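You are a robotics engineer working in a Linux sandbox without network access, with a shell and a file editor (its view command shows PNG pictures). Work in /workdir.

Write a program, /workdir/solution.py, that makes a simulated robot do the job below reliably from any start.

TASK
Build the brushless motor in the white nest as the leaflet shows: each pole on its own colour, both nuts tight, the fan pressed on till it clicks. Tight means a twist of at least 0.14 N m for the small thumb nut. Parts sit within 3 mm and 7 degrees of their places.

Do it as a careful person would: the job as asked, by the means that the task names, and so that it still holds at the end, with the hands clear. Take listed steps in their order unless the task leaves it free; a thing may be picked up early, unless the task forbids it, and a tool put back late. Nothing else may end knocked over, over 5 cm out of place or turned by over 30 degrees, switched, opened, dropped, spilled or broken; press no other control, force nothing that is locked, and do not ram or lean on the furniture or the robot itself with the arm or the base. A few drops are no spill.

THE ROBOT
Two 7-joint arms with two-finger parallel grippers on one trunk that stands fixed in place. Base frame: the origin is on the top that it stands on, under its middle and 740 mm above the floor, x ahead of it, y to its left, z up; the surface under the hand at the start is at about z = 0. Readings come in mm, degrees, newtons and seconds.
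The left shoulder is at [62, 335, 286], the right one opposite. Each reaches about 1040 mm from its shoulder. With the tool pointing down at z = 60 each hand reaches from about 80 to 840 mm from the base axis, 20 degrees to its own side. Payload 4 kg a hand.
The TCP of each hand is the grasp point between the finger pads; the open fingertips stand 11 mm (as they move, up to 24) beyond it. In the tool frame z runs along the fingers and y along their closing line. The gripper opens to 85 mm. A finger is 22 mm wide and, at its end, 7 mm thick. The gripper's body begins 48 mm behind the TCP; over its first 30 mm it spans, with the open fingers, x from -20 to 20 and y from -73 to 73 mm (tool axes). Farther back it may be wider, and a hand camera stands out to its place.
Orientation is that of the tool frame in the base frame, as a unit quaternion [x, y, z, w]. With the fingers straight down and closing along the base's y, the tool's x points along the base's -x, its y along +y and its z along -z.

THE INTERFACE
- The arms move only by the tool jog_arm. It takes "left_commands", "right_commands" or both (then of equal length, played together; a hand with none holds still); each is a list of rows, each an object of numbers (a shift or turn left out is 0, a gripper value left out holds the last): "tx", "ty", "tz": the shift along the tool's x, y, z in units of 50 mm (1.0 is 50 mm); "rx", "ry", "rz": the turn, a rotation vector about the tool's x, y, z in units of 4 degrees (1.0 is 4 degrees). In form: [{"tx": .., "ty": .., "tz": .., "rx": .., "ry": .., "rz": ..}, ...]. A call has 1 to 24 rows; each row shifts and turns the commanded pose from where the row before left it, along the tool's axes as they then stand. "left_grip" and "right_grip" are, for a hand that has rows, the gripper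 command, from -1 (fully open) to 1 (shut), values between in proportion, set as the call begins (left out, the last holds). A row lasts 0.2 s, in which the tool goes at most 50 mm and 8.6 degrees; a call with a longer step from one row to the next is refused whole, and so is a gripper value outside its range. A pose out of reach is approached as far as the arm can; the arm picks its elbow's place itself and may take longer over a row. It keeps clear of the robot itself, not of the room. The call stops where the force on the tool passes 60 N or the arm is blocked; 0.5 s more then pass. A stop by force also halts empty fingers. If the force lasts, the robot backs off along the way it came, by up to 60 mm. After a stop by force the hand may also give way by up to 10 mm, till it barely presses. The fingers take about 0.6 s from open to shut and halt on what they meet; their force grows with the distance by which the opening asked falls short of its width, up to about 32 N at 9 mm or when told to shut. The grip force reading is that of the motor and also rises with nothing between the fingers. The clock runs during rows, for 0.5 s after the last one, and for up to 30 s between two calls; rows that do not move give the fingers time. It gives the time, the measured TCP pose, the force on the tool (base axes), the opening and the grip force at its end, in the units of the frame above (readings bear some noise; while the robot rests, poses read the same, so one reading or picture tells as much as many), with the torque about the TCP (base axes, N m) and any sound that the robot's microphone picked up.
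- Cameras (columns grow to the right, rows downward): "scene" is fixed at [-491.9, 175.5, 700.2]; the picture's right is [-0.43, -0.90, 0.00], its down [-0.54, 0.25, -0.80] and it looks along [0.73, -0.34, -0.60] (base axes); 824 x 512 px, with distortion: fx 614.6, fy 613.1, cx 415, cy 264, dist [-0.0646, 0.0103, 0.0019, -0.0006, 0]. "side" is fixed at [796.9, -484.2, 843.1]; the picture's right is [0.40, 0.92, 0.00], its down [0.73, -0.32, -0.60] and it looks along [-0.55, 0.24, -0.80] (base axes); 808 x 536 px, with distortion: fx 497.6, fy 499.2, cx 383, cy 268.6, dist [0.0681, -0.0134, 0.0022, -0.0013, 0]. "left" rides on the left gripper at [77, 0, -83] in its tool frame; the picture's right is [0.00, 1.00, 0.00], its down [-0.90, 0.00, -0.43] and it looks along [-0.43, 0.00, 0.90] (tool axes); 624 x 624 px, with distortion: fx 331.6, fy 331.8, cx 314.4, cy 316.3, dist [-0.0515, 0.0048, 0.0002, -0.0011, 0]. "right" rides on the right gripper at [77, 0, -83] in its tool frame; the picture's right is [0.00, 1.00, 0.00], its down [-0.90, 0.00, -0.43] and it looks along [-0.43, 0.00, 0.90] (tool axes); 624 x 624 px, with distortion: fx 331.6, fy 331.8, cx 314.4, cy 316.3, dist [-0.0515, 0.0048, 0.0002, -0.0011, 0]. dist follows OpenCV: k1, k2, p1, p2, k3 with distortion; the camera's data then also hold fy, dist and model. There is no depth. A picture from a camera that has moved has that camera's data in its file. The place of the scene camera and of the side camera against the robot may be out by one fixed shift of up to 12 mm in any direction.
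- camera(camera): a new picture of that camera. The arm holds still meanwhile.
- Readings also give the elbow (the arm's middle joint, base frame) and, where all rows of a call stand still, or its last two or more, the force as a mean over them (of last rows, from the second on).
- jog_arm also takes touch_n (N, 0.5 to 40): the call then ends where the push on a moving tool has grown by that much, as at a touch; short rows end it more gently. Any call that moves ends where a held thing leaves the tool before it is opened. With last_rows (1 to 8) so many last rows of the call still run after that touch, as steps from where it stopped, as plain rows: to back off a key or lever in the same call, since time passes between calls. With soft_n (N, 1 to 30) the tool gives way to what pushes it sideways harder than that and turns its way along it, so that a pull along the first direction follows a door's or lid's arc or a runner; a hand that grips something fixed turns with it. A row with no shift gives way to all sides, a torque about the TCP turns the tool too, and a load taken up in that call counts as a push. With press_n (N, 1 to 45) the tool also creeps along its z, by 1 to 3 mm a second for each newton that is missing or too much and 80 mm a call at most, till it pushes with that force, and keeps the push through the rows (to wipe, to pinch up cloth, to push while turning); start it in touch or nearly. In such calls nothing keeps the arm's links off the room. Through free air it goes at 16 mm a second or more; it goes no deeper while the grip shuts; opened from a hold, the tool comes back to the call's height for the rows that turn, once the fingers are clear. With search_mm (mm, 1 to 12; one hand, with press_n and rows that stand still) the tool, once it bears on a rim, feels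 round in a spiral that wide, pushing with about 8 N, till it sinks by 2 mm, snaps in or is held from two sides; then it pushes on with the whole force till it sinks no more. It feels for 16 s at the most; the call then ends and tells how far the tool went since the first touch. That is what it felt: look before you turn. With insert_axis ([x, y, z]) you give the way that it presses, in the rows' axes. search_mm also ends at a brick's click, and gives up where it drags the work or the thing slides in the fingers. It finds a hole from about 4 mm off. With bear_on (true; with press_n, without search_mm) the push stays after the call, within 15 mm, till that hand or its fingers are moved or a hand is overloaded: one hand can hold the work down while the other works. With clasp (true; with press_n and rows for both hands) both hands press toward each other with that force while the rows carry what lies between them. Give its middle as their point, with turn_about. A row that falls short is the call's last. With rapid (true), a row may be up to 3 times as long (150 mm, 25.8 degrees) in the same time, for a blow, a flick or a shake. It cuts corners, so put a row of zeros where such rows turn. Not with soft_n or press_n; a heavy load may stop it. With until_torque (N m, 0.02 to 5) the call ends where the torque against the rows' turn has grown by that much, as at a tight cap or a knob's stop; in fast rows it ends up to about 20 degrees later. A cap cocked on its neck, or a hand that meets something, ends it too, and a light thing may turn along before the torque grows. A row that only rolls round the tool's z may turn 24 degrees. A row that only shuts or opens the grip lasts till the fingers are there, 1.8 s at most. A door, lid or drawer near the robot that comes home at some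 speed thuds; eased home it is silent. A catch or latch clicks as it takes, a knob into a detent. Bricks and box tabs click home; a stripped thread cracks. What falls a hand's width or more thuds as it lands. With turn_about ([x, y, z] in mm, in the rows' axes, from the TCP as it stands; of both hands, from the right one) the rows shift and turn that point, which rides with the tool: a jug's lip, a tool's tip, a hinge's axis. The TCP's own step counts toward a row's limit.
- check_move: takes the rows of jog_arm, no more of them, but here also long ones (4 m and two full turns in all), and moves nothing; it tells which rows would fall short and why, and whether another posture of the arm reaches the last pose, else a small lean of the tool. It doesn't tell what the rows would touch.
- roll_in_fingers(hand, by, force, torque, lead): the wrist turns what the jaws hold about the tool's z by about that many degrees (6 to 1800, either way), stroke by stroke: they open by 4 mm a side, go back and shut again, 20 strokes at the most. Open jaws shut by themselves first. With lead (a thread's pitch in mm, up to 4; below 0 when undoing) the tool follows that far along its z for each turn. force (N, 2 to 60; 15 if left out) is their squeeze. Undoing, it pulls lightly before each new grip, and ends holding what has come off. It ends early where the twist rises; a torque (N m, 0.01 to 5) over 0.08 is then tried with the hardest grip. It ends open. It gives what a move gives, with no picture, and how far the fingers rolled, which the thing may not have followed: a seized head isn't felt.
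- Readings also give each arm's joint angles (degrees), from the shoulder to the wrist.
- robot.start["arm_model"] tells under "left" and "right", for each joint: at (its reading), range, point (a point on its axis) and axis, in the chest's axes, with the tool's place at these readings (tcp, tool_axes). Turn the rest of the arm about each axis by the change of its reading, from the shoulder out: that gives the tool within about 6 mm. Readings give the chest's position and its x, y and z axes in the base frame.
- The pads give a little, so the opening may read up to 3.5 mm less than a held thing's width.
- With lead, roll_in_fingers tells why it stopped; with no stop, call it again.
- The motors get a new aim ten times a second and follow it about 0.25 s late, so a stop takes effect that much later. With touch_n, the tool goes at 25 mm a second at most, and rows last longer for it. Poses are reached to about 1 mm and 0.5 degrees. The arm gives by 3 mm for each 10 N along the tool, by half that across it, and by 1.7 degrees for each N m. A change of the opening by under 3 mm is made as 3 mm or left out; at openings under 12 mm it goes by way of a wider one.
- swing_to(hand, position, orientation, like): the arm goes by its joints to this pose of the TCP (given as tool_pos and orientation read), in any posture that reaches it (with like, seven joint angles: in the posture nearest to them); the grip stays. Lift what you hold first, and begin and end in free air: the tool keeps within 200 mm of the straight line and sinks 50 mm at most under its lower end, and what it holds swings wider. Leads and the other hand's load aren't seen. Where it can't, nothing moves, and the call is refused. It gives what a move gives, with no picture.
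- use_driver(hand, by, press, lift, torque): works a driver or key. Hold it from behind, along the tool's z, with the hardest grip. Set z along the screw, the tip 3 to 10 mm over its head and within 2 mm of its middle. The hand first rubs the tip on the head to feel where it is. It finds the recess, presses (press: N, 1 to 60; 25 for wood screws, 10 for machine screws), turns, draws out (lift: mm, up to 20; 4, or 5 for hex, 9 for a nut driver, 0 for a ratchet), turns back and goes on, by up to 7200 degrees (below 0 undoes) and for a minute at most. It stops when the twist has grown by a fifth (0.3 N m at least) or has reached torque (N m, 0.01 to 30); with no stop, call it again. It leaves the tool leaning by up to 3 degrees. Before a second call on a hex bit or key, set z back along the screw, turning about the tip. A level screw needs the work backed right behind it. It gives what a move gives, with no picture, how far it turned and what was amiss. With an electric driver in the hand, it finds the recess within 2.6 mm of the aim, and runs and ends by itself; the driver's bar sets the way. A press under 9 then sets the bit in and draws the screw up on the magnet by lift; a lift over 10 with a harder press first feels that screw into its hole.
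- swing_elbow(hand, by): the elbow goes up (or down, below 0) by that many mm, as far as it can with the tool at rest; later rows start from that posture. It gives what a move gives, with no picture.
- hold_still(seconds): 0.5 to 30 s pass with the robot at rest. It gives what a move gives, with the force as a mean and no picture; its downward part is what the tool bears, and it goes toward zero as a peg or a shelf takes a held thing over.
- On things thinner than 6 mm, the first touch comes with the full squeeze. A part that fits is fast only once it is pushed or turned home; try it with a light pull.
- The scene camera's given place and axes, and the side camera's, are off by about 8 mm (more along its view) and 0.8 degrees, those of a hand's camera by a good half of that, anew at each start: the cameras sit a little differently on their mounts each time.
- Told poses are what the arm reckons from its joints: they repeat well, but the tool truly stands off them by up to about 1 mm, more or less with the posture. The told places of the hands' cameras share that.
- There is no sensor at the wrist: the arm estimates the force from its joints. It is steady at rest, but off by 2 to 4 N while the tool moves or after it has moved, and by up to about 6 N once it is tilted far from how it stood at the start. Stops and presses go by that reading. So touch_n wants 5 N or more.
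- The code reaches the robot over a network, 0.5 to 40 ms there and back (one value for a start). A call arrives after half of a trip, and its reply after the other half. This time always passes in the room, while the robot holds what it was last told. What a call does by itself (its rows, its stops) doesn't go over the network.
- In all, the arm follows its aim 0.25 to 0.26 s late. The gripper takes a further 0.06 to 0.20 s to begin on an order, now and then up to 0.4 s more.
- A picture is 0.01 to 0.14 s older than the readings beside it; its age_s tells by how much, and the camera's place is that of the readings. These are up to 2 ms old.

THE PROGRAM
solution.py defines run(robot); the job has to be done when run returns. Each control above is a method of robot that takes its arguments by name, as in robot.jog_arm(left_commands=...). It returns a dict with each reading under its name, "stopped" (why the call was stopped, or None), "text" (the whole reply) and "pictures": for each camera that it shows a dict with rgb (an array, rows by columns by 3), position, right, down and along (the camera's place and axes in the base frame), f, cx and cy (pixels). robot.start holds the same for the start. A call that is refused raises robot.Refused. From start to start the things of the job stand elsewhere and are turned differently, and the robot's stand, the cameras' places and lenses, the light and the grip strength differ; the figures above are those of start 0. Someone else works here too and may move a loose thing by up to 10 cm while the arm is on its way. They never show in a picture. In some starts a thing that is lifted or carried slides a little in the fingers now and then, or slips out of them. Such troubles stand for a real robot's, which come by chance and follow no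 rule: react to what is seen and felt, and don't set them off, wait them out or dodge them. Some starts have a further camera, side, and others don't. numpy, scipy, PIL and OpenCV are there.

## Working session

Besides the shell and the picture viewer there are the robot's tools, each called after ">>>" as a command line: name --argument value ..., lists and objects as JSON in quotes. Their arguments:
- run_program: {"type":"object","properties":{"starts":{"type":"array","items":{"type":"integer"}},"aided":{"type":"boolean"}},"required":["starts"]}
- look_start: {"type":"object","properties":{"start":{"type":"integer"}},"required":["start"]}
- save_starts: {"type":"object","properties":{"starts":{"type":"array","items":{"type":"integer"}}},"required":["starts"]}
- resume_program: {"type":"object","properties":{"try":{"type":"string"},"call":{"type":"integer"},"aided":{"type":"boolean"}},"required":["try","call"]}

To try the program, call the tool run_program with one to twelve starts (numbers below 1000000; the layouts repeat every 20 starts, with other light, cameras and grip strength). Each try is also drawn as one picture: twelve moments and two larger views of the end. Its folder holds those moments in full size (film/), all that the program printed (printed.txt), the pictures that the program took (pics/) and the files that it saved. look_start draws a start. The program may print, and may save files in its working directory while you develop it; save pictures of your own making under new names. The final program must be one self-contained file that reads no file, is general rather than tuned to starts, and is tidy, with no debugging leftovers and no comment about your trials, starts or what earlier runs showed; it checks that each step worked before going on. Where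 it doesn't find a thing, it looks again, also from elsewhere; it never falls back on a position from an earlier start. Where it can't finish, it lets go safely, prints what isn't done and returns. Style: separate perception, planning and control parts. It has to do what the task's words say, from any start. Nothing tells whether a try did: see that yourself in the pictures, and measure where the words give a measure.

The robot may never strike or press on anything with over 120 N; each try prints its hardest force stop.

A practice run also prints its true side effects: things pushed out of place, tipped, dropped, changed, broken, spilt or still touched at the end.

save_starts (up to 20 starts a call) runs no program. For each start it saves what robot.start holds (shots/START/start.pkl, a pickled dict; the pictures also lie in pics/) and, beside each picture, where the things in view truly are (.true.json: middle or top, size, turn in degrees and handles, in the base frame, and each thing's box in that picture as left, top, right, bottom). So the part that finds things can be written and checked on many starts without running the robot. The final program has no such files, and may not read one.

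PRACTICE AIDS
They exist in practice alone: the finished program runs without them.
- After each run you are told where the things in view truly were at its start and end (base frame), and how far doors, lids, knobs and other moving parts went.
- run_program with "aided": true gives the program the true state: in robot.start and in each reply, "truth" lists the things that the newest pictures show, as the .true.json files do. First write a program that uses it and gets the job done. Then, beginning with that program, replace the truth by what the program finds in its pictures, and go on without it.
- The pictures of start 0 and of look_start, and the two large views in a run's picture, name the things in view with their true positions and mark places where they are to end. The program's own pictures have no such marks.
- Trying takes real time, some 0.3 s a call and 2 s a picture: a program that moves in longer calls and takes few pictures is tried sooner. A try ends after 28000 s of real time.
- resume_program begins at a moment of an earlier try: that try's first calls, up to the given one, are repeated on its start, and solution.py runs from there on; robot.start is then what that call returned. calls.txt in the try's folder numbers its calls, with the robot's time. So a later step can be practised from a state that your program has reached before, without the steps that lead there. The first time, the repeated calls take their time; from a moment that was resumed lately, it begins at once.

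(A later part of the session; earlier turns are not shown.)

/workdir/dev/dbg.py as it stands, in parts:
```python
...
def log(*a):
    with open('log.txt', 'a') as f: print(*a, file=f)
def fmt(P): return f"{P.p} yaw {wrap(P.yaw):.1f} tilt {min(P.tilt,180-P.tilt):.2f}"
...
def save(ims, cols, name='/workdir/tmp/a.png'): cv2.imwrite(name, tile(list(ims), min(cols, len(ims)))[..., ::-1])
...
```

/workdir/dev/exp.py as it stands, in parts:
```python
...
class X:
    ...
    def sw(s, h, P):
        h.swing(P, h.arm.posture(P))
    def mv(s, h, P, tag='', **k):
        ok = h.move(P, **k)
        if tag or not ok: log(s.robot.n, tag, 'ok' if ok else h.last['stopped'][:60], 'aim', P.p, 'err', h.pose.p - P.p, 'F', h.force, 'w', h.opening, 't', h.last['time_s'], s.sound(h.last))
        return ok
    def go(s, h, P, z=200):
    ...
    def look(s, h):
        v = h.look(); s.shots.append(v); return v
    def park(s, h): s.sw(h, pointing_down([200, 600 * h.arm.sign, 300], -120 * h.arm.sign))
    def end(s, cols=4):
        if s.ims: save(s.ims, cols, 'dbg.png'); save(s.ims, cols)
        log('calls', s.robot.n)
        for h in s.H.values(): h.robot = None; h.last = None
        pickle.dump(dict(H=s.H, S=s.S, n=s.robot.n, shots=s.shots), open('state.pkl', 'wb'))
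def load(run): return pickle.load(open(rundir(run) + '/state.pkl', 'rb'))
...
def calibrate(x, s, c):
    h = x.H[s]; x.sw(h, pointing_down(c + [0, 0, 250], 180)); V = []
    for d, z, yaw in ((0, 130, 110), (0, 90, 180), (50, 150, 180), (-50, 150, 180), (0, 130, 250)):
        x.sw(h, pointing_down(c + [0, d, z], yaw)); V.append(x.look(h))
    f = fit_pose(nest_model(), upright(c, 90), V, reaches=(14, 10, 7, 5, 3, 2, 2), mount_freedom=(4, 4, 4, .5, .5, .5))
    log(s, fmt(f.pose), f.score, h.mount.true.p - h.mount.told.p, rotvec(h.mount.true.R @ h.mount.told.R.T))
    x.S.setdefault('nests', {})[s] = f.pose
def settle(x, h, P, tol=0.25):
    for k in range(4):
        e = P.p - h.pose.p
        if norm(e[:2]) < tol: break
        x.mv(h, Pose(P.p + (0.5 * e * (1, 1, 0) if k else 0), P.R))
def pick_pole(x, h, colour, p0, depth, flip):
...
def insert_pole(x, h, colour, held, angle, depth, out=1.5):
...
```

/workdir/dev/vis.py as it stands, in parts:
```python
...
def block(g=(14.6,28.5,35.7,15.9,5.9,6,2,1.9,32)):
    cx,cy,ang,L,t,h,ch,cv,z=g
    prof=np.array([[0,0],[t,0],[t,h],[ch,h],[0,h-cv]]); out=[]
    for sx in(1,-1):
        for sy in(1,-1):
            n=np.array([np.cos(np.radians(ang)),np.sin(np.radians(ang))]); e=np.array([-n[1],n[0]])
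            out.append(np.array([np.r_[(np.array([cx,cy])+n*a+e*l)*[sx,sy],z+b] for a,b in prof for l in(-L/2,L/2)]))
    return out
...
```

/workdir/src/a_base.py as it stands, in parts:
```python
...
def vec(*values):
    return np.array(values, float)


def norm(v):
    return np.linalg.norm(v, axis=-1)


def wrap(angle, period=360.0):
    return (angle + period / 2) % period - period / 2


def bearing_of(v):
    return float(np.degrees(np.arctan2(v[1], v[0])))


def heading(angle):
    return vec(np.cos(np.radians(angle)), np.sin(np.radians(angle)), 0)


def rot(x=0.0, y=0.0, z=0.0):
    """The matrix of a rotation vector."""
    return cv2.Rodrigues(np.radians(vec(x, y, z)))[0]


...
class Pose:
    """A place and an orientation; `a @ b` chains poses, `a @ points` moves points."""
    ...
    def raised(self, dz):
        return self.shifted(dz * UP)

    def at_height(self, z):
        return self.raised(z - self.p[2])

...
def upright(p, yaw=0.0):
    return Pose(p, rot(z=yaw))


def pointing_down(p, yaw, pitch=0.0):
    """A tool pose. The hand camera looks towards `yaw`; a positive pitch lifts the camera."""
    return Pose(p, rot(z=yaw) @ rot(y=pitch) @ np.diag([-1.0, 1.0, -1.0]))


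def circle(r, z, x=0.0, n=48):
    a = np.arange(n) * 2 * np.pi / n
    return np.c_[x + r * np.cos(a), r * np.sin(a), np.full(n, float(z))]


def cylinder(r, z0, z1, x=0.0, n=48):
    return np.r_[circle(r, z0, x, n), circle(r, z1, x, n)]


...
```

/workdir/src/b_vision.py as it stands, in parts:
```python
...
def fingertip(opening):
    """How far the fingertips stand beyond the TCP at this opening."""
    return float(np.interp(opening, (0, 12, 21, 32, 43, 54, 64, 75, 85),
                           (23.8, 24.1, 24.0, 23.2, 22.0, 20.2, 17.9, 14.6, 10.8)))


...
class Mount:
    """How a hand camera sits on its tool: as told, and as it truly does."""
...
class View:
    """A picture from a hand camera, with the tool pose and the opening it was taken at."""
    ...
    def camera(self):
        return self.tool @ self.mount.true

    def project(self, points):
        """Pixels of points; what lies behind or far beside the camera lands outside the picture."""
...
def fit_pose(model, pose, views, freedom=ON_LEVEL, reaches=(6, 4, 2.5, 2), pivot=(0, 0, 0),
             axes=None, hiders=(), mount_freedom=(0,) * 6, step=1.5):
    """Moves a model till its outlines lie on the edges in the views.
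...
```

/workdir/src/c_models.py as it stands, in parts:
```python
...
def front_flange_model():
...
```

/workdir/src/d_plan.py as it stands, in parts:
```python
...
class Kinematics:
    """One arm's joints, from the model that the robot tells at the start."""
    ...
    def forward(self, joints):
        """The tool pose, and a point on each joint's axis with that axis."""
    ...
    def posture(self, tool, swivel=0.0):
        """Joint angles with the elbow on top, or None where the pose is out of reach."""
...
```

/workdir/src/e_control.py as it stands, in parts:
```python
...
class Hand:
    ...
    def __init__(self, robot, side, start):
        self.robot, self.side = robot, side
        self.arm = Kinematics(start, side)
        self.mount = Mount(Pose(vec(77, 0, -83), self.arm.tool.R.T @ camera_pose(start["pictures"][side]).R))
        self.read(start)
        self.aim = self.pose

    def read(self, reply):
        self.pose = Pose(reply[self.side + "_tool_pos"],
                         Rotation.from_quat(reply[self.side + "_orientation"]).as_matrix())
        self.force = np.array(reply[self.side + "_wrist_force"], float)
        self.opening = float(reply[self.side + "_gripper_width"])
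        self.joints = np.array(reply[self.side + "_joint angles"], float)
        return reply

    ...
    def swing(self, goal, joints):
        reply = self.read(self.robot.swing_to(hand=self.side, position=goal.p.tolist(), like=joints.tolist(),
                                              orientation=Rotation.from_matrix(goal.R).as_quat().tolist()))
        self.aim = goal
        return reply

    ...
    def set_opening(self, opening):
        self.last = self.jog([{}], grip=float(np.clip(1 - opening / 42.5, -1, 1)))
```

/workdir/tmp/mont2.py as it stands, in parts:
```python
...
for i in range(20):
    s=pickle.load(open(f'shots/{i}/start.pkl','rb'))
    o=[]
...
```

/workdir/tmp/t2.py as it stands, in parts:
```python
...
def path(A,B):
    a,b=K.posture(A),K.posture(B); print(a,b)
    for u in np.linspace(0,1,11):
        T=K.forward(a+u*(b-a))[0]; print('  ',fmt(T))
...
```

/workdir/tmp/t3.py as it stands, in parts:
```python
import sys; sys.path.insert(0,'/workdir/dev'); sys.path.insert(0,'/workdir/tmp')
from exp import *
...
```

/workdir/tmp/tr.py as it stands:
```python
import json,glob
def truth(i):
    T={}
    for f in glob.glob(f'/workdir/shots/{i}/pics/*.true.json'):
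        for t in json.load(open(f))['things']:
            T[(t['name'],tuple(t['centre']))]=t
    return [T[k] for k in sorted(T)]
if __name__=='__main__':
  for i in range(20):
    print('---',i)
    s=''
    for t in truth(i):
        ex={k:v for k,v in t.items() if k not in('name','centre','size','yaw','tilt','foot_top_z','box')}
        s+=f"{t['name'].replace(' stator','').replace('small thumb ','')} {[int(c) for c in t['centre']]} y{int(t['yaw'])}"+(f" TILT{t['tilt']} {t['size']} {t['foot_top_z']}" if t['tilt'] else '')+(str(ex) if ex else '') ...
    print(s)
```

```bash
cd /workdir; for r in runs/014* runs/015* runs/016*; do echo $r; ls -la --time-style=full-iso $r | awk '{print $7,$9}' | cut -c1-8,19- | tr '\n' ' '; echo; ls $r/pics | wc -l; ls -la --time-style=full-iso $r/pics | awk '{print $7,$9}' | sed -n '4p;$p'; stat -c '%w' $r/log.txt; done
```

```text
runs/014_start34
  02:25:25 . 02:31:44 .. 00:00:00 calls.txt 02:25:19 dbg.png 02:25:25 film 00:00:00 film.png 02:25:19 log.txt 02:25:16 pics 02:22:52 printed.txt 02:22:51 solution.py 02:25:19 state.pkl 
54
00:00:00.000000000 000_left.json
00:00:00.000000000 146_left.png
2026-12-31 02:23:15.463604043 +0000
runs/015_start34
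  02:30:47 . 02:31:44 .. 00:00:00 calls.txt 02:30:39 dbg.png 02:30:47 film 00:00:00 film.png 02:30:39 log.txt 02:30:39 pics 02:26:17 printed.txt 02:26:17 solution.py 02:30:39 state.pkl 
40
00:00:00.000000000 154_right.json
00:00:00.000000000 283_right.png
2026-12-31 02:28:29.663615526 +0000
runs/016_start34
  02:34:08 . 02:31:44 .. 00:00:00 calls.txt 02:33:59 dbg.png 02:34:08 film 00:00:00 film.png 02:33:59 log.txt 02:33:58 pics 02:31:44 printed.txt 02:31:44 solution.py 02:33:59 state.pkl 
40
00:00:00.000000000 156_right.json
00:00:00.000000000 299_right.png
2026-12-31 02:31:48.304610930 +0000
```

```bash
cd /workdir && cat > tmp/t4.py <<'EOF'
import sys; sys.path.insert(0,'/workdir/dev')
from exp import *
ims=[]
for i in range(20):
    s=pickle.load(open(f'shots/{i}/start.pkl','rb'))
    for c in ('scene','side'):
        if c not in s['pictures']: continue
        p=s['pictures'][c]; m=Mount(Pose()); v=View(p,m,0)
        u=v.project(vec(0,0,150)); 
        if 40<u[0]<v.rgb.shape[1]-40 and 100<u[1]<v.rgb.shape[0]-60: print(i,c,v.camera.p,u)
        else: continue
        im=(255*(v.rgb/255.)**.6).astype(np.uint8).copy()
        for z in range(0,700,100):
            q=v.project(vec(0,0,z)).astype(int); cv2.circle(im,tuple(q),2,(255,0,255),-1)
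        x0=int(np.clip(u[0]-100,0,im.shape[1]-200)); im=im[:500,x0:x0+200].copy(); cv2.putText(im,f'{i} {c}',(3,14),0,.5,(255,255,0),1); ims.append(im)
save(ims[:18],9)
EOF
python3 tmp/t4.py
```

```text
0 scene [-491.9  175.5  700.2] [373.28 371.44]
0 side [ 796.9 -484.2  843.1] [440.1  123.84]
1 scene [969.8 110.  616.5] [537.89 190.05]
1 side [-678.9 1049.1  977.3] [477.93 331.76]
2 scene [1143.5 -610.4  832.3] [330.47 170.8 ]
2 side [  90.  -785.9  652.5] [187.37 234.36]
3 scene [977.6 255.5 751.5] [419.35 146.07]
3 side [  5.2 956.1 356.1] [648.26 245.76]
4 scene [821.  330.4 871.8] [390.89 137.16]
5 scene [-210.9 -408.   770.4] [372.96 336.48]
5 side [-801.   881.2 1262.1] [473.66 293.37]
6 scene [   33.9 -1319.7  1035.1] [308.95 264.32]
6 side [ 132.2 -689.3  641.3] [195.47 239.79]
7 scene [736.2 527.4 654.7] [527.8  143.28]
7 side [-161.2  358.5  901.8] [548.92 439.18]
8 scene [915.2 154.  765.3] [347.17 141.59]
8 side [-252.4  951.3  988.2] [531.88 274.4 ]
9 scene [867.4  74.9 863.9] [414.77 128.91]
9 side [178.5 731.  741.6] [564.47 225.32]
10 scene [593.9 651.5 663.3] [541.28 192.56]
10 side [-266.2  586.4 1184. ] [522.77 391.16]
11 scene [720.3  20.5 901.1] [380.88 152.76]
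11 side [-541.1 1387.1  667.1] [491.92 263.81]
12 scene [ 884.6 -450.3  634.8] [335.51 178.08]
12 side [-270.6  690.5 1081. ] [525.09 349.06]
13 scene [-372.9 -673.6 1097.7] [311.52 307.44]
13 side [-383.1  863.5  897.2] [452.8  283.77]
14 scene [858.   60.4 923. ] [353.57 125.77]
14 side [-210.2  602.3 1221.9] [562.62 347.74]
15 scene [243.3 851.5 700.8] [520.71 190.28]
15 side [ 962.1 -371.6  702.3] [365.75 184.53]
16 scene [-612.5   35.4  705.4] [447.04 287.55]
16 side [870.9 423.2 657.1] [367.18 145.04]
17 scene [-215.1 -244.   895.6] [360.27 346.56]
17 side [295.3 848.4 706.8] [555.66 190.31]
18 scene [ 192.8 -797.4  701.2] [279.5  211.09]
18 side [-224.2  456.6  748.5] [493.76 393.47]
19 scene [820.7 282.  809.3] [456.39 122.52]
19 side [-561.7 -810.8 1339.2] [317.79 341.18]
```

View /workdir/tmp/a.png

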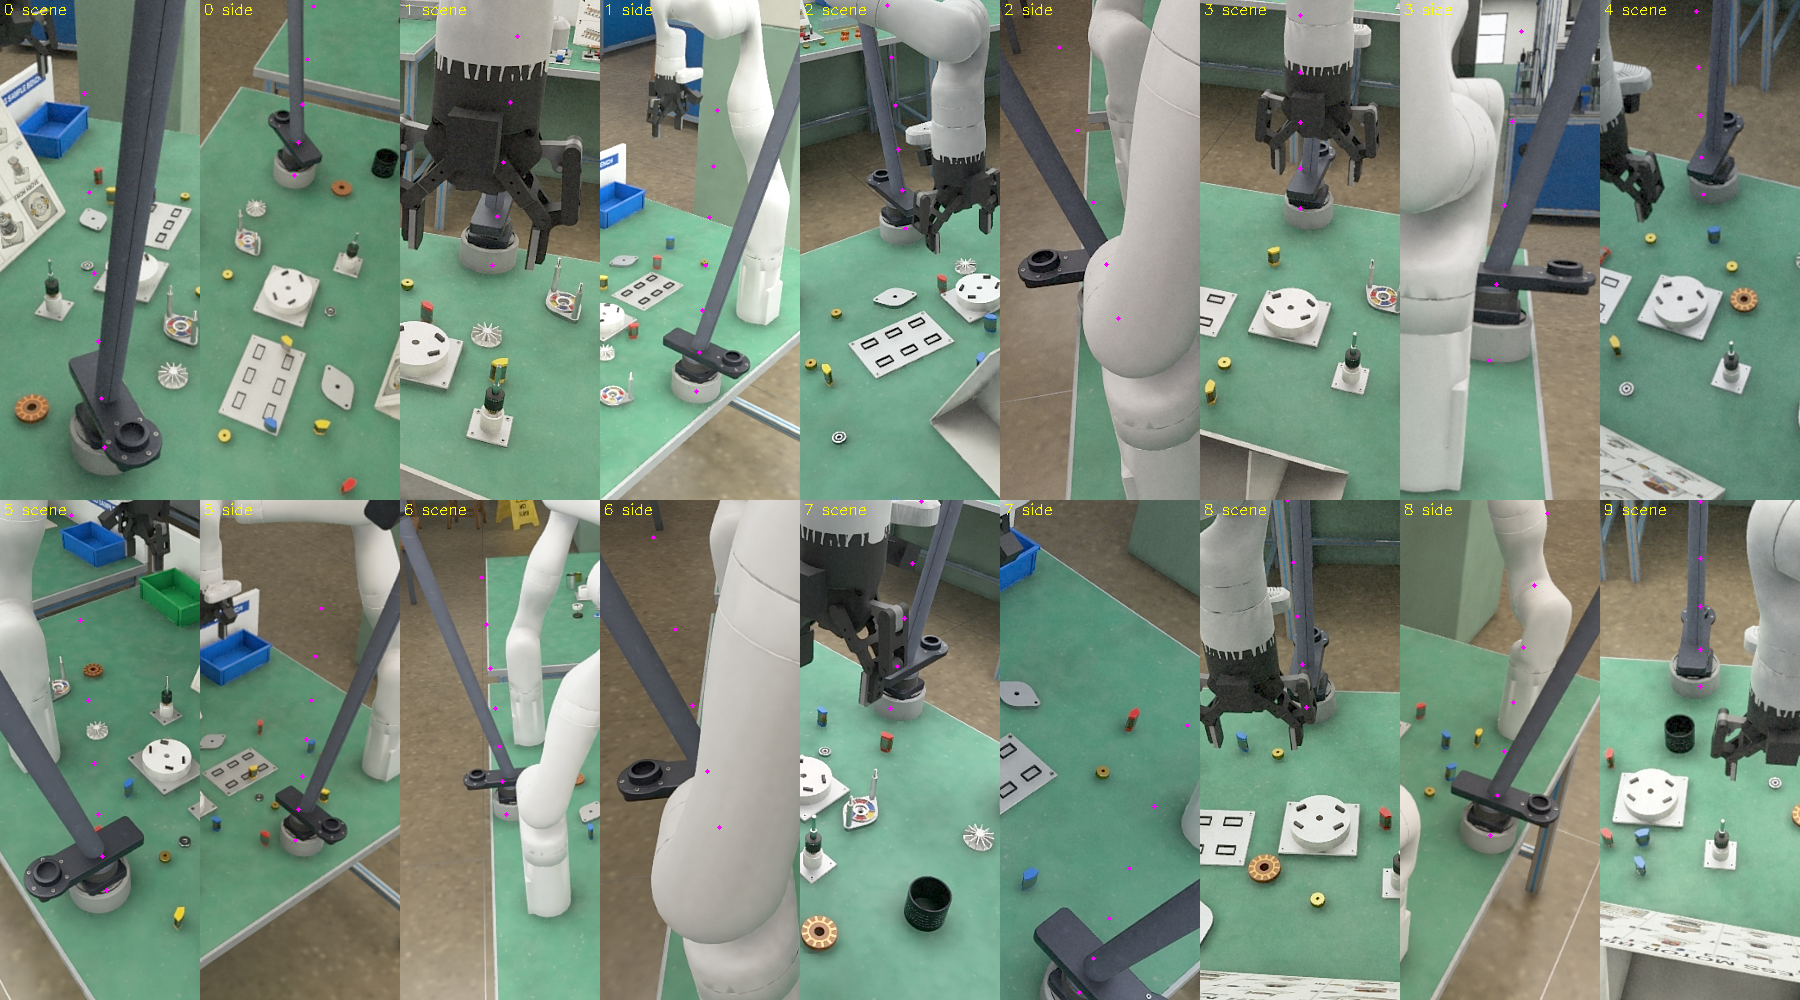

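```bash
cd /workdir && cat > tmp/t4.py <<'EOF'
import sys; sys.path.insert(0,'/workdir/dev')
from exp import *
ims=[]
lean=Pose((-5,0,100),rot(y=-20))
solids=[cylinder(43,0,42,-8), box(-118,48,-25,25,88,118), lean@box(-19,19,-15,15,0,700)]
for i,c in ((6,'scene'),(1,'side'),(8,'side'),(3,'side'),(5,'scene'),(16,'scene'),(15,'scene'),(17,'side'),(13,'scene'),(18,'side')):
    s=pickle.load(open(f'shots/{i}/start.pkl','rb'))
    p=s['pictures'][c]; m=Mount(Pose()); v=View(p,m,0)
    u=v.project(vec(-40,0,200))
    im=(255*(v.rgb/255.)**.6).astype(np.uint8).copy()
    for S in solids: cv2.polylines(im,[cv2.convexHull(v.project(S).astype(np.int32))],True,(255,0,255),1)
    x0=int(np.clip(u[0]-170,0,im.shape[1]-340)); im=im[:512,x0:x0+340].copy(); cv2.putText(im,f'{i} {c}',(3,14),0,.5,(255,255,0),1); ims.append(im)
save(ims,5)
EOF
python3 tmp/t4.py
```

```text
(no output)
```

View /workdir/tmp/a.png

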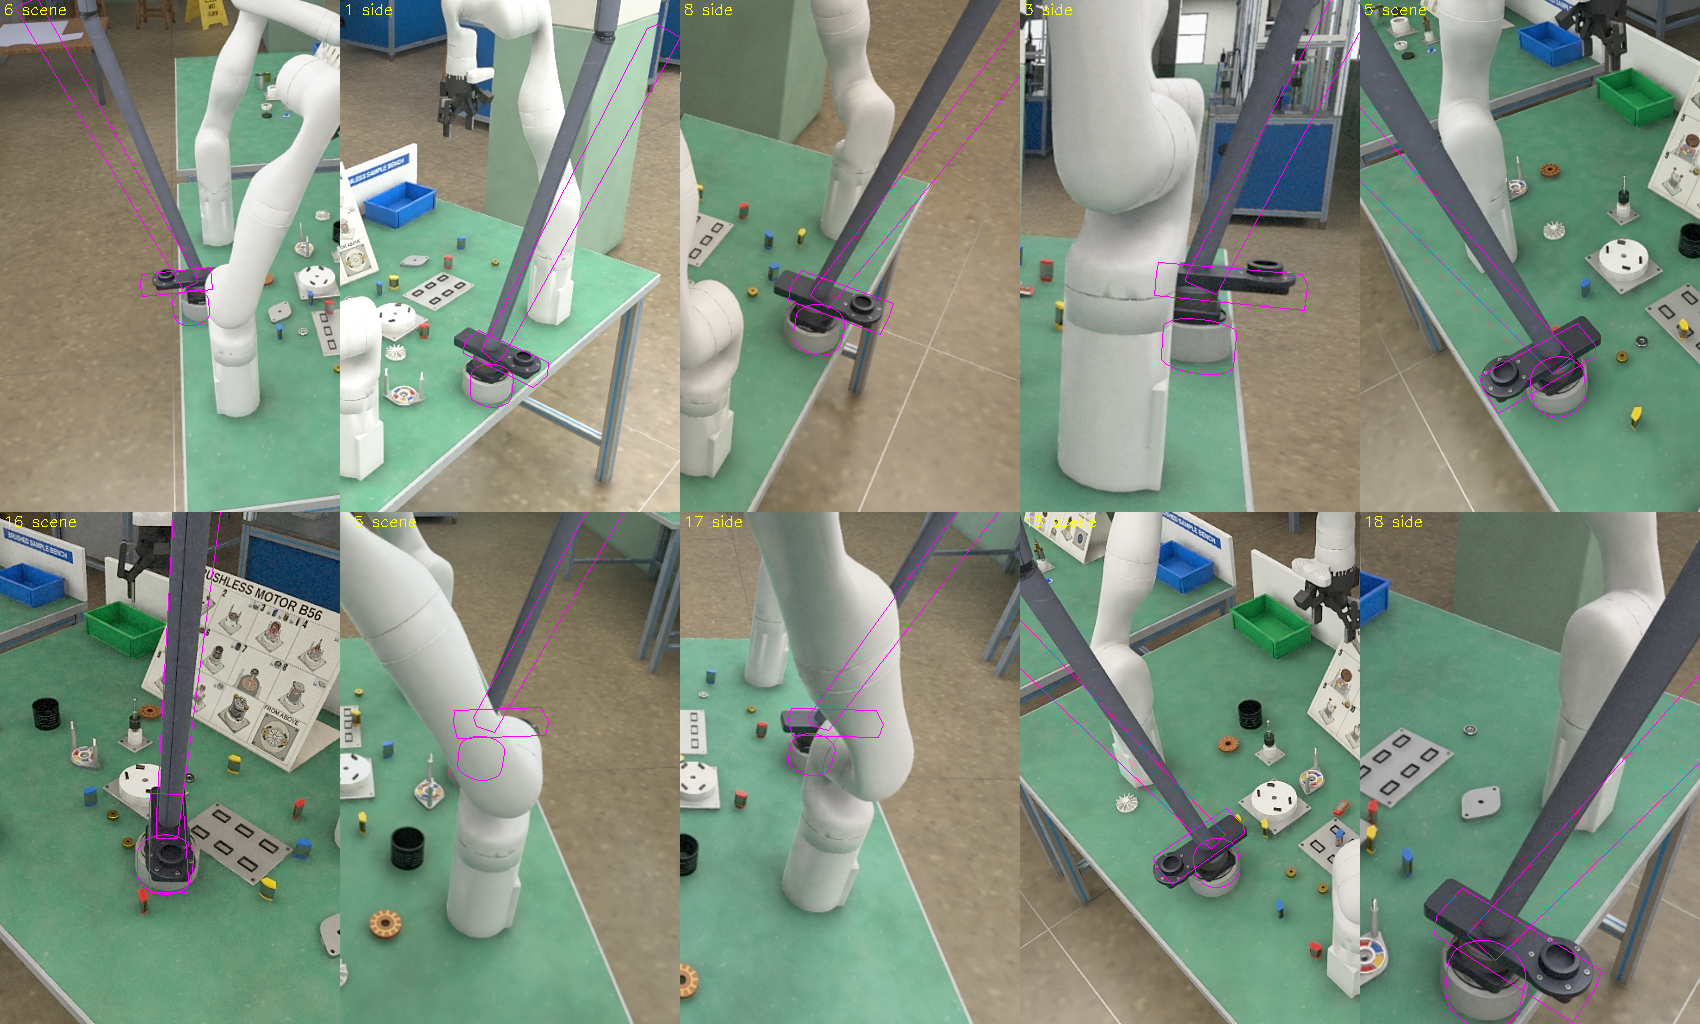

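```bash
cd /workdir
python3 tmp/tr.py | grep -A1 -e '--- 6' ; cat >> dev/exp.py <<'EOF'
def fly(x, h, P, z=210):
    """up, swing, down"""
    if h.pose.p[2] < z - 5: x.mv(h, h.aim.at_height(z))
    h.last = h.swing(P.at_height(max(z, P.p[2])), h.arm.posture(P.at_height(max(z, P.p[2]))))
    if h.last['stopped']: raise SystemExit('stopped ' + h.last['stopped'])
    if P.p[2] < z and not x.mv(h, P): raise SystemExit('stopped')
X.go = fly
def best_yaw(h, pairs):
    """pairs: list of [(p,yaw),(p,yaw)] -> index with least q7 travel away from limits"""
    def cost(pr):
        q = [wrap(180 + bearing_of(p - h.arm.shoulder) - y) for p, y in pr]
        return abs(q[0] - q[1]) + 1000 * (max(map(abs, q)) > 165)
    return int(np.argmin([cost(p) for p in pairs]))
EOF
cat > solution.py <<'EOF'
import sys
sys.path.insert(0, '/workdir/dev'); sys.path.insert(0, '/workdir/tmp')
from exp import *
from tr import truth
def run(robot):
    x = X(robot); H = x.H; sw, mv = x.sw, x.mv; TR = truth(6)
    x.park(H['right']); h = H['left']
    sw(h, pointing_down([200, 100, 300], 200))
    for p in ([60, 0, 300], [20, 0, 300], [-20, 0, 300]):
        d = h.aim.inv @ vec(*p); r = x.robot.check_move(left_commands=[dict(tx=d[0] / 50, ty=d[1] / 50, tz=d[2] / 50)]); log(p, r['text'][:300])
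    calibrate(x, 'left', vec(300, 50, 0)); nest = x.S['nests']['left']
    t = [t for t in TR if 'front' in t['name']][0]; p0 = upright([*t['centre'][:2], 0], t['yaw'])
    k = best_yaw(h, [[(p0.p, p0.yaw + a), (nest.p, nest.yaw + b)] for a in (0, 180) for b in (0, 180)]); a, b = 180 * (k // 2), 180 * (k % 2)
    x.go(h, pointing_down(p0.p + [0, 0, 130] + 77 * heading(p0.yaw + a), p0.yaw + a)); v = x.look(h)
    f = fit_pose(front_flange_model(), p0, [v]); log('flange', fmt(f.pose), f.score)
    G = pointing_down(f.pose.p + [0, 0, fingertip(56) + 1.2], f.pose.yaw + a)
    mv(h, G.at_height(130)); h.set_opening(70); mv(h, G); mv(h, G)
    h.set_opening(0); log('grip', h.opening, h.pose.p - G.p, h.force)
    T = pointing_down(nest.p + [0, 0, NEST_TOP + G.p[2]], nest.yaw + b)
    x.go(h, T.raised(12)); settle(x, h, T.raised(12))
    mv(h, T.raised(-4), 'seat', step=1.5, touch_n=8); log(h.pose.p - T.p)
    h.set_opening(70); mv(h, T.raised(120))
    poles = [(t['name'].split()[0], upright([*t['centre'][:2], t['foot_top_z'][0]], t['yaw'])) for t in TR if 'pole' in t['name']]
    poles.sort(key=lambda c: norm(c[1].p - h.arm.shoulder))
    for colour, angle in (('yellow', 90), ('red', 210), ('blue', 330), ('red', 30), ('blue', 150), ('yellow', 270)):
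        k = [c for c, _ in poles].index(colour); p0 = poles.pop(k)[1]
        side = 'left' if norm((p0.p - H['left'].arm.shoulder)[:2]) < 660 else 'right'
        if side != h.side:
            mv(h, h.aim.at_height(250)); x.park(h); h = H[side]
            if side not in x.S['nests']:
                h.mount.true = h.mount.told; calibrate(x, side, vec(300, 50, 0), 60)
        flip = bool(best_yaw(h, [[(p0.p, p0.yaw + d), (nest.p, nest.yaw + angle + d)] for d in (-90, 90)]))
        log('---', colour, angle, flip, side)
        held = pick_pole(x, h, colour, p0, 10, flip)
        insert_pole(x, h, colour, held, angle, 10)
        x.end(); 
        for g in H.values(): g.robot = x.robot
EOF
```

```text
--- 6
blue pole [175, -141, 18] y180; blue pole [270, -23, 18] y-172; connection ring [167, 91, 6] y-87; cooling fan [383, 402, 8] y87; front flange [295, 221, 36] y-85; leaflet [648, 59, 133] y-82; magnet rotor [395, 175, 56] y-90; rear bearing [233, -133, 4] y-115; rear flange [188, -51, 5] y59; red pole [309, -72, 22] y-118; red pole [398, -255, 18] y-56; nut [289, -275, 7] y132; nut [429, -314, 7] y25; stator housing [415, 267, 24] y111; yellow pole [400, -12, 18] y109; yellow pole [505, -277, 18] y121; 
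```

```bash
cd /workdir && python3 - <<'EOF'
s=open('solution.py').read()
s=s.replace("    x.park(H['right']); h = H['left']\n","    x.park(H['left']); calibrate(x, 'right', vec(300, 50, 0)); x.mv(H['right'], H['right'].aim.at_height(250)); x.park(H['right']); h = H['left']\n")
s=s.replace("""            if side not in x.S['nests']:
                h.mount.true = h.mount.told; calibrate(x, side, vec(300, 50, 0), 60)
""","")
open('solution.py','w').write(s)
s=open('dev/exp.py').read()
s=s.replace("mount_freedom=(4, 4, 4, .5, .5, .5)","mount_freedom=(9, 9, 9, .5, .5, .5)").replace("reaches=(14, 10, 7, 5, 3, 2, 2)","reaches=(20, 14, 10, 7, 5, 3, 2, 2)")
open('dev/exp.py','w').write(s)
EOF
```

```text
(no output)
```

>>> run_program --starts '[6,26]' --aided true

```text
start 6: the program ran to its end; ended at 326 s after 220 calls; force stops 0; side effects: none; picture: runs/017_start6/film.png
truly, at the start (base frame, mm): front flange middle [295.0, 221.0, 36.0], turned -85.0 degrees; red stator pole middle [398.0, -255.0, 18.0], turned -56.0 degrees; yellow stator pole middle [400.0, -12.0, 18.0], turned 109.0 degrees; blue stator pole middle [270.0, -23.0, 18.0], turned -172.0 degrees; red stator pole middle [309.0, -72.0, 22.0], turned -118.0 degrees; yellow stator pole middle [505.0, -277.0, 18.0], turned 121.0 degrees; blue stator pole middle [175.0, -141.0, 18.0], turned 180.0 degrees; magnet rotor middle [395.0, 175.0, 56.0], turned -90.0 degrees; connection ring middle [167.0, 91.0, 6.0], turned -87.0 degrees; stator housing middle [415.0, 267.0, 24.0], turned 111.0 degrees; rear bearing middle [233.0, -133.0, 4.0], turned -115.0 degrees; rear flange middle [188.0, -51.0, 5.0], turned 59.0 degrees; small thumb nut middle [429.0, -314.0, 7.0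], turned 25.0 degrees; small thumb nut middle [289.0, -275.0, 7.0], turned 132.0 degrees; cooling fan middle [383.0, 402.0, 8.0], turned 87.0 degrees; leaflet middle [648.0, 59.0, 133.0], turned -82.0 degrees
truly, at the end (base frame, mm): front flange middle [358.0, 30.0, 29.0], turned -110.0 degrees; red stator pole middle [286.0, 67.0, 50.0], turned 111.0 degrees; yellow stator pole middle [273.0, -2.0, 16.0], turned -119.0 degrees; blue stator pole middle [310.0, 68.0, 50.0], turned 59.0 degrees; red stator pole middle [336.0, -41.0, 8.0], turned 70.0 degrees; yellow stator pole middle [302.0, 47.0, 42.0], turned -9.0 degrees; blue stator pole middle [290.0, 32.0, 50.0], turned -119.0 degrees; magnet rotor middle [395.0, 175.0, 56.0], turned -90.0 degrees; connection ring middle [167.0, 91.0, 6.0], turned -87.0 degrees; stator housing middle [415.0, 267.0, 24.0], turned 111.0 degrees; rear bearing middle [233.0, -133.0, 4.0], turned -115.0 degrees; rear flange middle [188.0, -51.0, 5.0], turned 59.0 degrees; small thumb nut middle [429.0, -314.0, 7.0], turned 25.0 degrees; small thumb nut middle [289.0, -275.0, 7.0], turned 132.0 degrees; cooling fan middle [383.0, 402.0, 8.0], turned 87.0 degrees; leaflet middle [648.0, 59.0, 133.0], turned -82.0 degrees

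start 26: the program ran to its end; ended at 327 s after 221 calls; force stops 0; side effects: none; picture: runs/017_start26/film.png
truly, at the start (base frame, mm): front flange middle [295.0, 221.0, 36.0], turned -85.0 degrees; red stator pole middle [398.0, -255.0, 18.0], turned -56.0 degrees; yellow stator pole middle [400.0, -12.0, 18.0], turned 109.0 degrees; blue stator pole middle [270.0, -23.0, 18.0], turned -172.0 degrees; red stator pole middle [309.0, -72.0, 22.0], turned -118.0 degrees; yellow stator pole middle [505.0, -277.0, 18.0], turned 121.0 degrees; blue stator pole middle [175.0, -141.0, 18.0], turned 180.0 degrees; magnet rotor middle [395.0, 175.0, 56.0], turned -90.0 degrees; connection ring middle [167.0, 91.0, 6.0], turned -87.0 degrees; stator housing middle [415.0, 267.0, 24.0], turned 111.0 degrees; rear bearing middle [233.0, -133.0, 4.0], turned -115.0 degrees; rear flange middle [188.0, -51.0, 5.0], turned 59.0 degrees; small thumb nut middle [428.0, -315.0, 7.0], turned 25.0 degrees; small thumb nut middle [289.0, -275.0, 7.0], turned 132.0 degrees; cooling fan middle [383.0, 402.0, 8.0], turned 87.0 degrees; leaflet middle [648.0, 58.0, 133.0], turned -82.0 degrees
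truly, at the end (base frame, mm): front flange middle [438.0, 20.0, 15.0], turned -103.0 degrees; red stator pole middle [291.0, 66.0, 50.0], turned 122.0 degrees; yellow stator pole middle [277.0, -4.0, 16.0], turned -116.0 degrees; blue stator pole middle [309.0, 67.0, 50.0], turned 59.0 degrees; red stator pole middle [387.0, -68.0, 8.0], turned 27.0 degrees; yellow stator pole middle [324.0, 49.0, 50.0], turned 0.0 degrees; blue stator pole middle [292.0, 35.0, 50.0], turned -120.0 degrees; magnet rotor middle [395.0, 175.0, 56.0], turned -90.0 degrees; connection ring middle [167.0, 91.0, 6.0], turned -87.0 degrees; stator housing middle [415.0, 267.0, 24.0], turned 111.0 degrees; rear bearing middle [233.0, -133.0, 4.0], turned -115.0 degrees; rear flange middle [188.0, -51.0, 5.0], turned 59.0 degrees; small thumb nut middle [428.0, -315.0, 7.0], turned 25.0 degrees; small thumb nut middle [289.0, -275.0, 7.0], turned 132.0 degrees; cooling fan middle [383.0, 402.0, 8.0], turned 87.0 degrees; leaflet middle [648.0, 58.0, 133.0], turned -82.0 degrees
```

```bash
cd /workdir; for r in runs/017* runs/018*; do echo $r; grep -v -e "^  cap" -e "^pole" -e "^open" -e "above" $r/log.txt | cut -c1-200; stat -c '%w %y' $r/log.txt; done
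```

```text
runs/017_start26
right [300.39  49.57   0.  ] yaw 89.9 tilt 0.00 1.0 [-3.54  1.84  5.68] [-0.08  0.29 -0.06]
[60, 0, 300] every row is in reach
[20, 0, 300] every row is in reach
[-20, 0, 300] left hand would fall short: row 1 (row 1: the arm would meet the robot's body; short by 24.0 mm and 0.0 degrees; no clear posture reaches the last pose from here; it does with the tool t
left [300.24  49.21   0.  ] yaw 89.7 tilt 0.00 1.0 [-1.77  1.46 -0.44] [-0.63 -0.27  0.12]
flange [295.3  220.68   0.  ] yaw -85.3 tilt 0.00 0.5723905723905723
grip 56.0 [-0.3   0.22 -0.24] [-0.3 -0.1 -1.1]
43 seat stopped in row 11 (left hand): the force on the tool changed aim [300.24  49.21  48.94] err [-0.04 -0.01  3.86] F [-1.1  0.2  2. ] w 56.0 t 92.6 
[-0.04 -0.01 -0.14]
--- yellow 90 True left
grip 11.9 [ 0.33 -0.54 -0.3 ] [-0.6  0.3  0.8]
67 between ok aim [279.75  49.48 107.8 ] err [-0.15  0.22 -0.5 ] F [-0.7  0.4 -0.6] w 11.9 t 123.8 
rel [-0.36  0.57 -0.4 ] F [-0.3  0.  -0.3] [([282.0, 49.0, 59.0], -180.0, 1), ([505.0, -277.0, 18.0], 121.0, 0)]
want [281.24  49.3   58.  ] 179.72570684979905 [([282.0, 49.0, 58.0], -180.0, 0), ([505.0, -277.0, 18.0], 121.0, 0)]
calls 78
--- red 210 False left
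grip 11.9 [ 0.16 -0.28  0.3 ] [-0.2  0.3  1.1]
94 between ok aim [310.69  31.57 108.4 ] err [ 0.01 -0.07 -0.6 ] F [-0.4  0.   0.3] w 11.9 t 155.7 
rel [-0.01 -0.16 -0.2 ] F [-0.1 -0.5  1.4] [([398.0, -255.0, 18.0], -56.0, 0), ([309.0, 33.0, 58.0], -60.0, 1)]
want [309.67  32.71  58.  ] -60.27429315020095 [([398.0, -255.0, 18.0], -56.0, 0), ([309.0, 34.0, 58.0], -60.0, 0)]
calls 105
--- blue 330 False left
grip 11.9 [ 0.26 -0.65 -0.2 ] [-1.2  0.4  0.3]
127 between ok aim [309.92  67.3  107.9 ] err [-0.02  0.2  -0.1 ] F [-0.2 -0.4 -0.1] w 11.9 t 195.8 
rel [ 0.14  0.16 -3.7 ] F [-0.5 -0.4 -0.3] [([310.0, 66.0, 54.0], 60.0, 2), ([175.0, -141.0, 18.0], 180.0, 0)]
want [309.82  65.62  58.  ] 59.72570684979905 [([310.0, 67.0, 50.0], 60.0, 0), ([175.0, -141.0, 18.0], 180.0, 0)]
calls 134
--- red 30 False right
grip 11.9 [0.25 0.03 0.1 ] [1.7 1.8 0.7]
154 between ok aim [290.18  67.34 108.2 ] err [-0.08 -0.24 -0.5 ] F [ 2.   1.5 -0.6] w 11.9 t 237.7 
rel [ 0.33 -0.15  2.1 ] F [-0.5  0.8 -1.1] [([291.0, 66.0, 60.0], 120.0, 2), ([387.0, -68.0, 8.0], 27.0, 90)]
want [290.93  66.04  58.  ] 119.88301141369266 [([292.0, 66.0, 50.0], 122.0, 0), ([387.0, -68.0, 8.0], 27.0, 90)]
calls 165
--- blue 150 False left
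grip 11.9 [0.   0.14 0.  ] [0.1 0.  0.7]
180 between ok aim [289.97  31.47 108.1 ] err [-0.47 -0.27 -0.1 ] F [-0.5  0.4 -0.1] w 11.9 t 275.4 
rel [-0.17  0.22 -3.9 ] F [0.2 0.5 0.2] [([310.0, 67.0, 50.0], 60.0, 0), ([291.0, 33.0, 55.0], -120.0, 1)]
want [290.67  32.8   58.  ] -120.27429315020095 [([310.0, 67.0, 50.0], 60.0, 0), ([292.0, 35.0, 50.0], -120.0, 0)]
calls 191
--- yellow 270 True right
grip 11.9 [ 0.2  -0.21 -0.2 ] [ 1.   0.3 -1.3]
210 between ok aim [320.89  49.46 107.9 ] err [-0.09 -0.26 -0.8 ] F [ 1.4  1.5 -2.1] w 11.9 t 317.8 
rel [ 0.11 -0.36  2.5 ] F [ 1.4 -0.8 -1.3] [([277.0, -4.0, 16.0], -116.0, 90), ([320.0, 49.0, 60.0], 0.0, 1)]
want [319.39  49.53  58.  ] -0.11698858630734321 [([277.0, -4.0, 16.0], -116.0, 90), ([324.0, 49.0, 50.0], 0.0, 0)]
calls 221
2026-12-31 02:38:37.911637757 +0000 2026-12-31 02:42:42.443646695 +0000
runs/017_start6
right [299.7   50.37   0.  ] yaw 89.9 tilt 0.00 0.998193315266486 [-2.74 -1.77  5.03] [-0.18  0.63  0.26]
[60, 0, 300] every row is in reach
[20, 0, 300] every row is in reach
[-20, 0, 300] left hand would fall short: row 1 (row 1: the arm would meet the robot's body; short by 26.0 mm and 0.0 degrees; no clear posture reaches the last pose from here; it does with the tool t
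left [301.02  49.82   0.  ] yaw 90.0 tilt 0.00 1.0 [ 0.88 -2.6  -0.29] [-0.27 -0.61 -0.25]
flange [295.6  221.44   0.  ] yaw -85.1 tilt 0.00 0.5555555555555556
grip 56.0 [-0.2  -0.14  0.26] [-1.  -1.   0.7]
43 seat stopped in row 11 (left hand): the force on the tool changed aim [301.02  49.82  48.94] err [-0.32 -0.02  3.76] F [-0.9 -1.   0.4] w 56.0 t 91.4 
[-0.32 -0.02 -0.24]
--- yellow 90 True left
grip 12.0 [-0.72 -0.42 -0.2 ] [-1.1 -1.3 -0.3]
63 between ok aim [280.52  48.8  107.9 ] err [-0.02 -0.3  -0.1 ] F [-0.5 -1.4 -1.2] w 12.0 t 119.5 
rel [ 0.02  0.5  -0.2 ] F [-0.3 -0.6  0. ] [([281.0, 49.0, 58.0], -180.0, 0), ([505.0, -277.0, 18.0], 121.0, 0)]
want [282.02  49.83  58.  ] 179.9778818415636 [([281.0, 50.0, 58.0], -179.0, 0), ([505.0, -277.0, 18.0], 121.0, 0)]
calls 74
--- red 210 False left
grip 12.0 [-0.43 -0.16  0.3 ] [-0.8 -0.6  0.7]
96 between ok aim [311.1   31.97 108.4 ] err [ 0.5  -0.07 -0.8 ] F [-0.5 -1.1  0.7] w 12.0 t 156.2 
rel [ 0.31 -0.   -0.2 ] F [-0.4  0.   0.7] [([398.0, -255.0, 18.0], -56.0, 0), ([310.0, 33.0, 58.0], -60.0, 1)]
want [310.52  33.37  58.  ] -60.0221181584364 [([398.0, -255.0, 18.0], -56.0, 0), ([310.0, 33.0, 58.0], -60.0, 0)]
calls 103
--- blue 330 False left
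grip 12.0 [ 0.63 -0.05  0.5 ] [-0.6  0.5 -0.3]
125 between ok aim [311.35  67.54 108.6 ] err [0.05 0.26 0.  ] F [-0.1  0.3  1.1] w 12.0 t 193.5 
rel [ 0.22  0.35 -3.7 ] F [ 0.6 -0.5  0.1] [([310.0, 67.0, 55.0], 60.0, 1), ([175.0, -141.0, 18.0], 180.0, 0)]
want [310.53  66.28  58.  ] 59.97788184156366 [([310.0, 67.0, 50.0], 60.0, 0), ([175.0, -141.0, 18.0], 180.0, 0)]
calls 136
--- red 30 False right
grip 12.0 [-0.05 -0.77  0.2 ] [-0.8  0.7  0.5]
155 between ok aim [289.87  68.36 108.3 ] err [ 0.03 -0.36 -0.5 ] F [-1.4  1.7 -0.3] w 12.0 t 237.6 
rel [-0.07 -0.4   2.4 ] F [-2.3  0.   0.5] [([289.0, 66.0, 60.0], 120.0, 1), ([336.0, -41.0, 8.0], 70.0, 83)]
want [290.23  66.84  58.  ] 119.89030795730804 [([286.0, 67.0, 50.0], 111.0, 0), ([336.0, -41.0, 8.0], 70.0, 83)]
calls 163
--- blue 150 False left
grip 12.0 [ 0.17  0.07 -0.3 ] [-0.1 -0.7  0.1]
179 between ok aim [290.71  32.11 107.8 ] err [ 0.39 -0.61 -0.4 ] F [-0.5  0.1  0.5] w 12.0 t 274.8 
rel [-0.23  0.61 -4.3 ] F [-1.1 -0.8  1.1] [([311.0, 67.0, 50.0], 60.0, 0), ([291.0, 33.0, 54.0], -120.0, 1)]
want [291.52  33.37  58.  ] -120.0221181584364 [([311.0, 67.0, 50.0], 60.0, 0), ([291.0, 33.0, 50.0], -120.0, 0)]
calls 190
--- yellow 270 True right
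grip 12.0 [ 0.01 -0.27 -0.8 ] [-2.3  1.2  1.8]
209 between ok aim [320.2   50.65 107.3 ] err [-0.1   0.15 -1.  ] F [-3.2  0.2  0. ] w 12.0 t 317.2 
rel [0.1  0.65 4.4 ] F [-0.4  0.9  1.3] [([273.0, -2.0, 16.0], -119.0, 90), ([318.0, 50.0, 62.0], 0.0, 1)]
want [318.7   50.33  58.  ] -0.10969204269190413 [([273.0, -2.0, 16.0], -119.0, 90), ([302.0, 47.0, 42.0], -9.0, 67)]
calls 220
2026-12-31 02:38:42.271637917 +0000 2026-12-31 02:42:44.867646783 +0000
runs/018*grep: runs/018*/log.txt: No such file or directory
stat: cannot statx 'runs/018*/log.txt': No such file or directory
```

```bash
cd /workdir
python3 - <<'EOF'
s=open('/workdir/src/a_base.py').read()
s=s.rstrip()+'''


def loft(*sections, step=8.0):
    """Points on the skin of a body whose sections are rectangles (z, x0, x1, y0, y1)."""
    points = []
    for first, last in itertools.pairwise(sections):
        for z, x0, x1, y0, y1 in np.linspace(first, last, int(abs(last[0] - first[0]) / step) + 2):
            xs, ys = (np.linspace(a, b, int((b - a) / step) + 2) for a, b in ((x0, x1), (y0, y1)))
            points += [(x, y, z) for x in xs for y in ys if x in (x0, x1) or y in (y0, y1) or z == sections[0][0]]
    return np.array(points)


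class Block:
    """A box with rounded upright edges; with neither length nor width it is a cylinder."""

    def __init__(self, radius, z0, z1, x=0.0, half=(0, 0), pose=Pose()):
        self.radius, self.z0, self.z1, self.half = radius, z0, z1, vec(*half)
        self.pose = pose @ Pose((x, 0, 0))

    def at(self, pose):
        return Block(self.radius, self.z0, self.z1, 0.0, self.half, pose @ self.pose)

    def distance(self, points):
        q = (points - self.pose.p) @ self.pose.R
        beside = np.abs(q[..., :2]) - self.half
        beside = norm(np.maximum(beside, 0)) + np.minimum(beside.max(-1), 0) - self.radius
        above = np.maximum(self.z0 - q[..., 2], q[..., 2] - self.z1)
        return np.hypot(np.maximum(beside, 0), np.maximum(above, 0)) + np.minimum(np.maximum(beside, above), 0)

    @property
    def points(self):
        ring = circle(1.0, 0, n=16) @ rot(z=11.25).T
        ring = self.radius * ring[:, :2] + np.sign(ring[:, :2]) * self.half
        return self.pose @ np.array([(x, y, z) for z in np.linspace(self.z0, self.z1, 4) for x, y in ring])


def distance_to(blocks, points):
    return np.min([block.distance(points) for block in blocks], 0)


'''
open('/workdir/src/a_base.py','w').write(s)
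EOF
python3 - <<'EOF'
import pickle, numpy as np, sys
sys.path.insert(0,'/workdir/dev')
from exp import *
s=pickle.load(open('/workdir/shots/14/start.pkl','rb'))
for side in ('left','right'):
    K=Kinematics(s,side); T,p,a=K.forward(np.zeros(7)); print(side,T.p,'\n',T.R,'\n',np.c_[p,a])
# back board height
ims=[]
for i,c in ((5,'scene'),(0,'side'),(13,'scene'),(15,'scene')):
    s=pickle.load(open(f'/workdir/shots/{i}/start.pkl','rb')); v=View(s['pictures'][c],Mount(Pose()),0)
    sys.path.insert(0,'/workdir/tmp'); from tr import truth
    T=truth(i); lf=[t for t in T if 'leaf' in t['name']][0]; ro=[t for t in T if 'rotor' in t['name']][0]; b=ro['yaw']+90
    n=upright(np.array(ro['centre'])*(1,1,0)-rot(z=b)@[95,125,0],b)
    im=v.rgb.copy(); L=upright([*lf['centre'][:2],0],lf['yaw']+90)
    for S in (L@np.array([(-96,-210,0),(-96,210,0),(96,210,265),(96,-210,265)]), n@np.array([(500,-700,0),(500,700,0),(500,700,200),(500,-700,200)])):
        P=np.concatenate([np.linspace(S[k],S[(k+1)%4],30) for k in range(4)])
        cv2.polylines(im,[v.project(P).astype(np.int32)],True,(255,0,255),1)
    ims.append(im)
save(ims,2)
print([ (t['name'],t['centre']) for t in truth(5) if 'flange' in t['name']])
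EOF
```

```text
left [  60.18  328.49 1330.35] 
 [[-1. -0.  0.]
 [ 0. -1.  0.]
 [ 0.  0.  1.]] 
 [[  60.33  329.88  157.4     0.      0.     -1.  ]
 [  60.28  335.25  285.7     0.      1.      0.  ]
 [  60.32  341.67  496.07   -0.     -0.      1.  ]
 [  60.26  335.3   706.44    0.      1.     -0.  ]
 [  60.29  328.94  914.93    0.      0.      1.  ]
 [  60.2   328.75 1020.85    0.      1.     -0.  ]
 [  60.21  328.57 1188.35    0.      0.      1.  ]]
right [  60.05 -328.7  1330.29] 
 [[-1. -0.  0.]
 [ 0. -1. -0.]
 [ 0. -0.  1.]] 
 [[  60.07 -330.12  157.4     0.      0.      1.  ]
 [  60.08 -335.5   285.7     0.      1.      0.  ]
 [  60.03 -341.88  496.13   -0.      0.     -1.  ]
 [  60.09 -335.57  706.5     0.      1.     -0.  ]
 [  60.1  -329.16  914.96   -0.      0.     -1.  ]
 [  60.13 -328.95 1020.79    0.      1.      0.  ]
 [  60.04 -328.78 1188.29   -0.      0.     -1.  ]]
[('front flange', [197.0, 489.0, 36.0]), ('rear flange', [402.0, -54.0, 5.0])]
```

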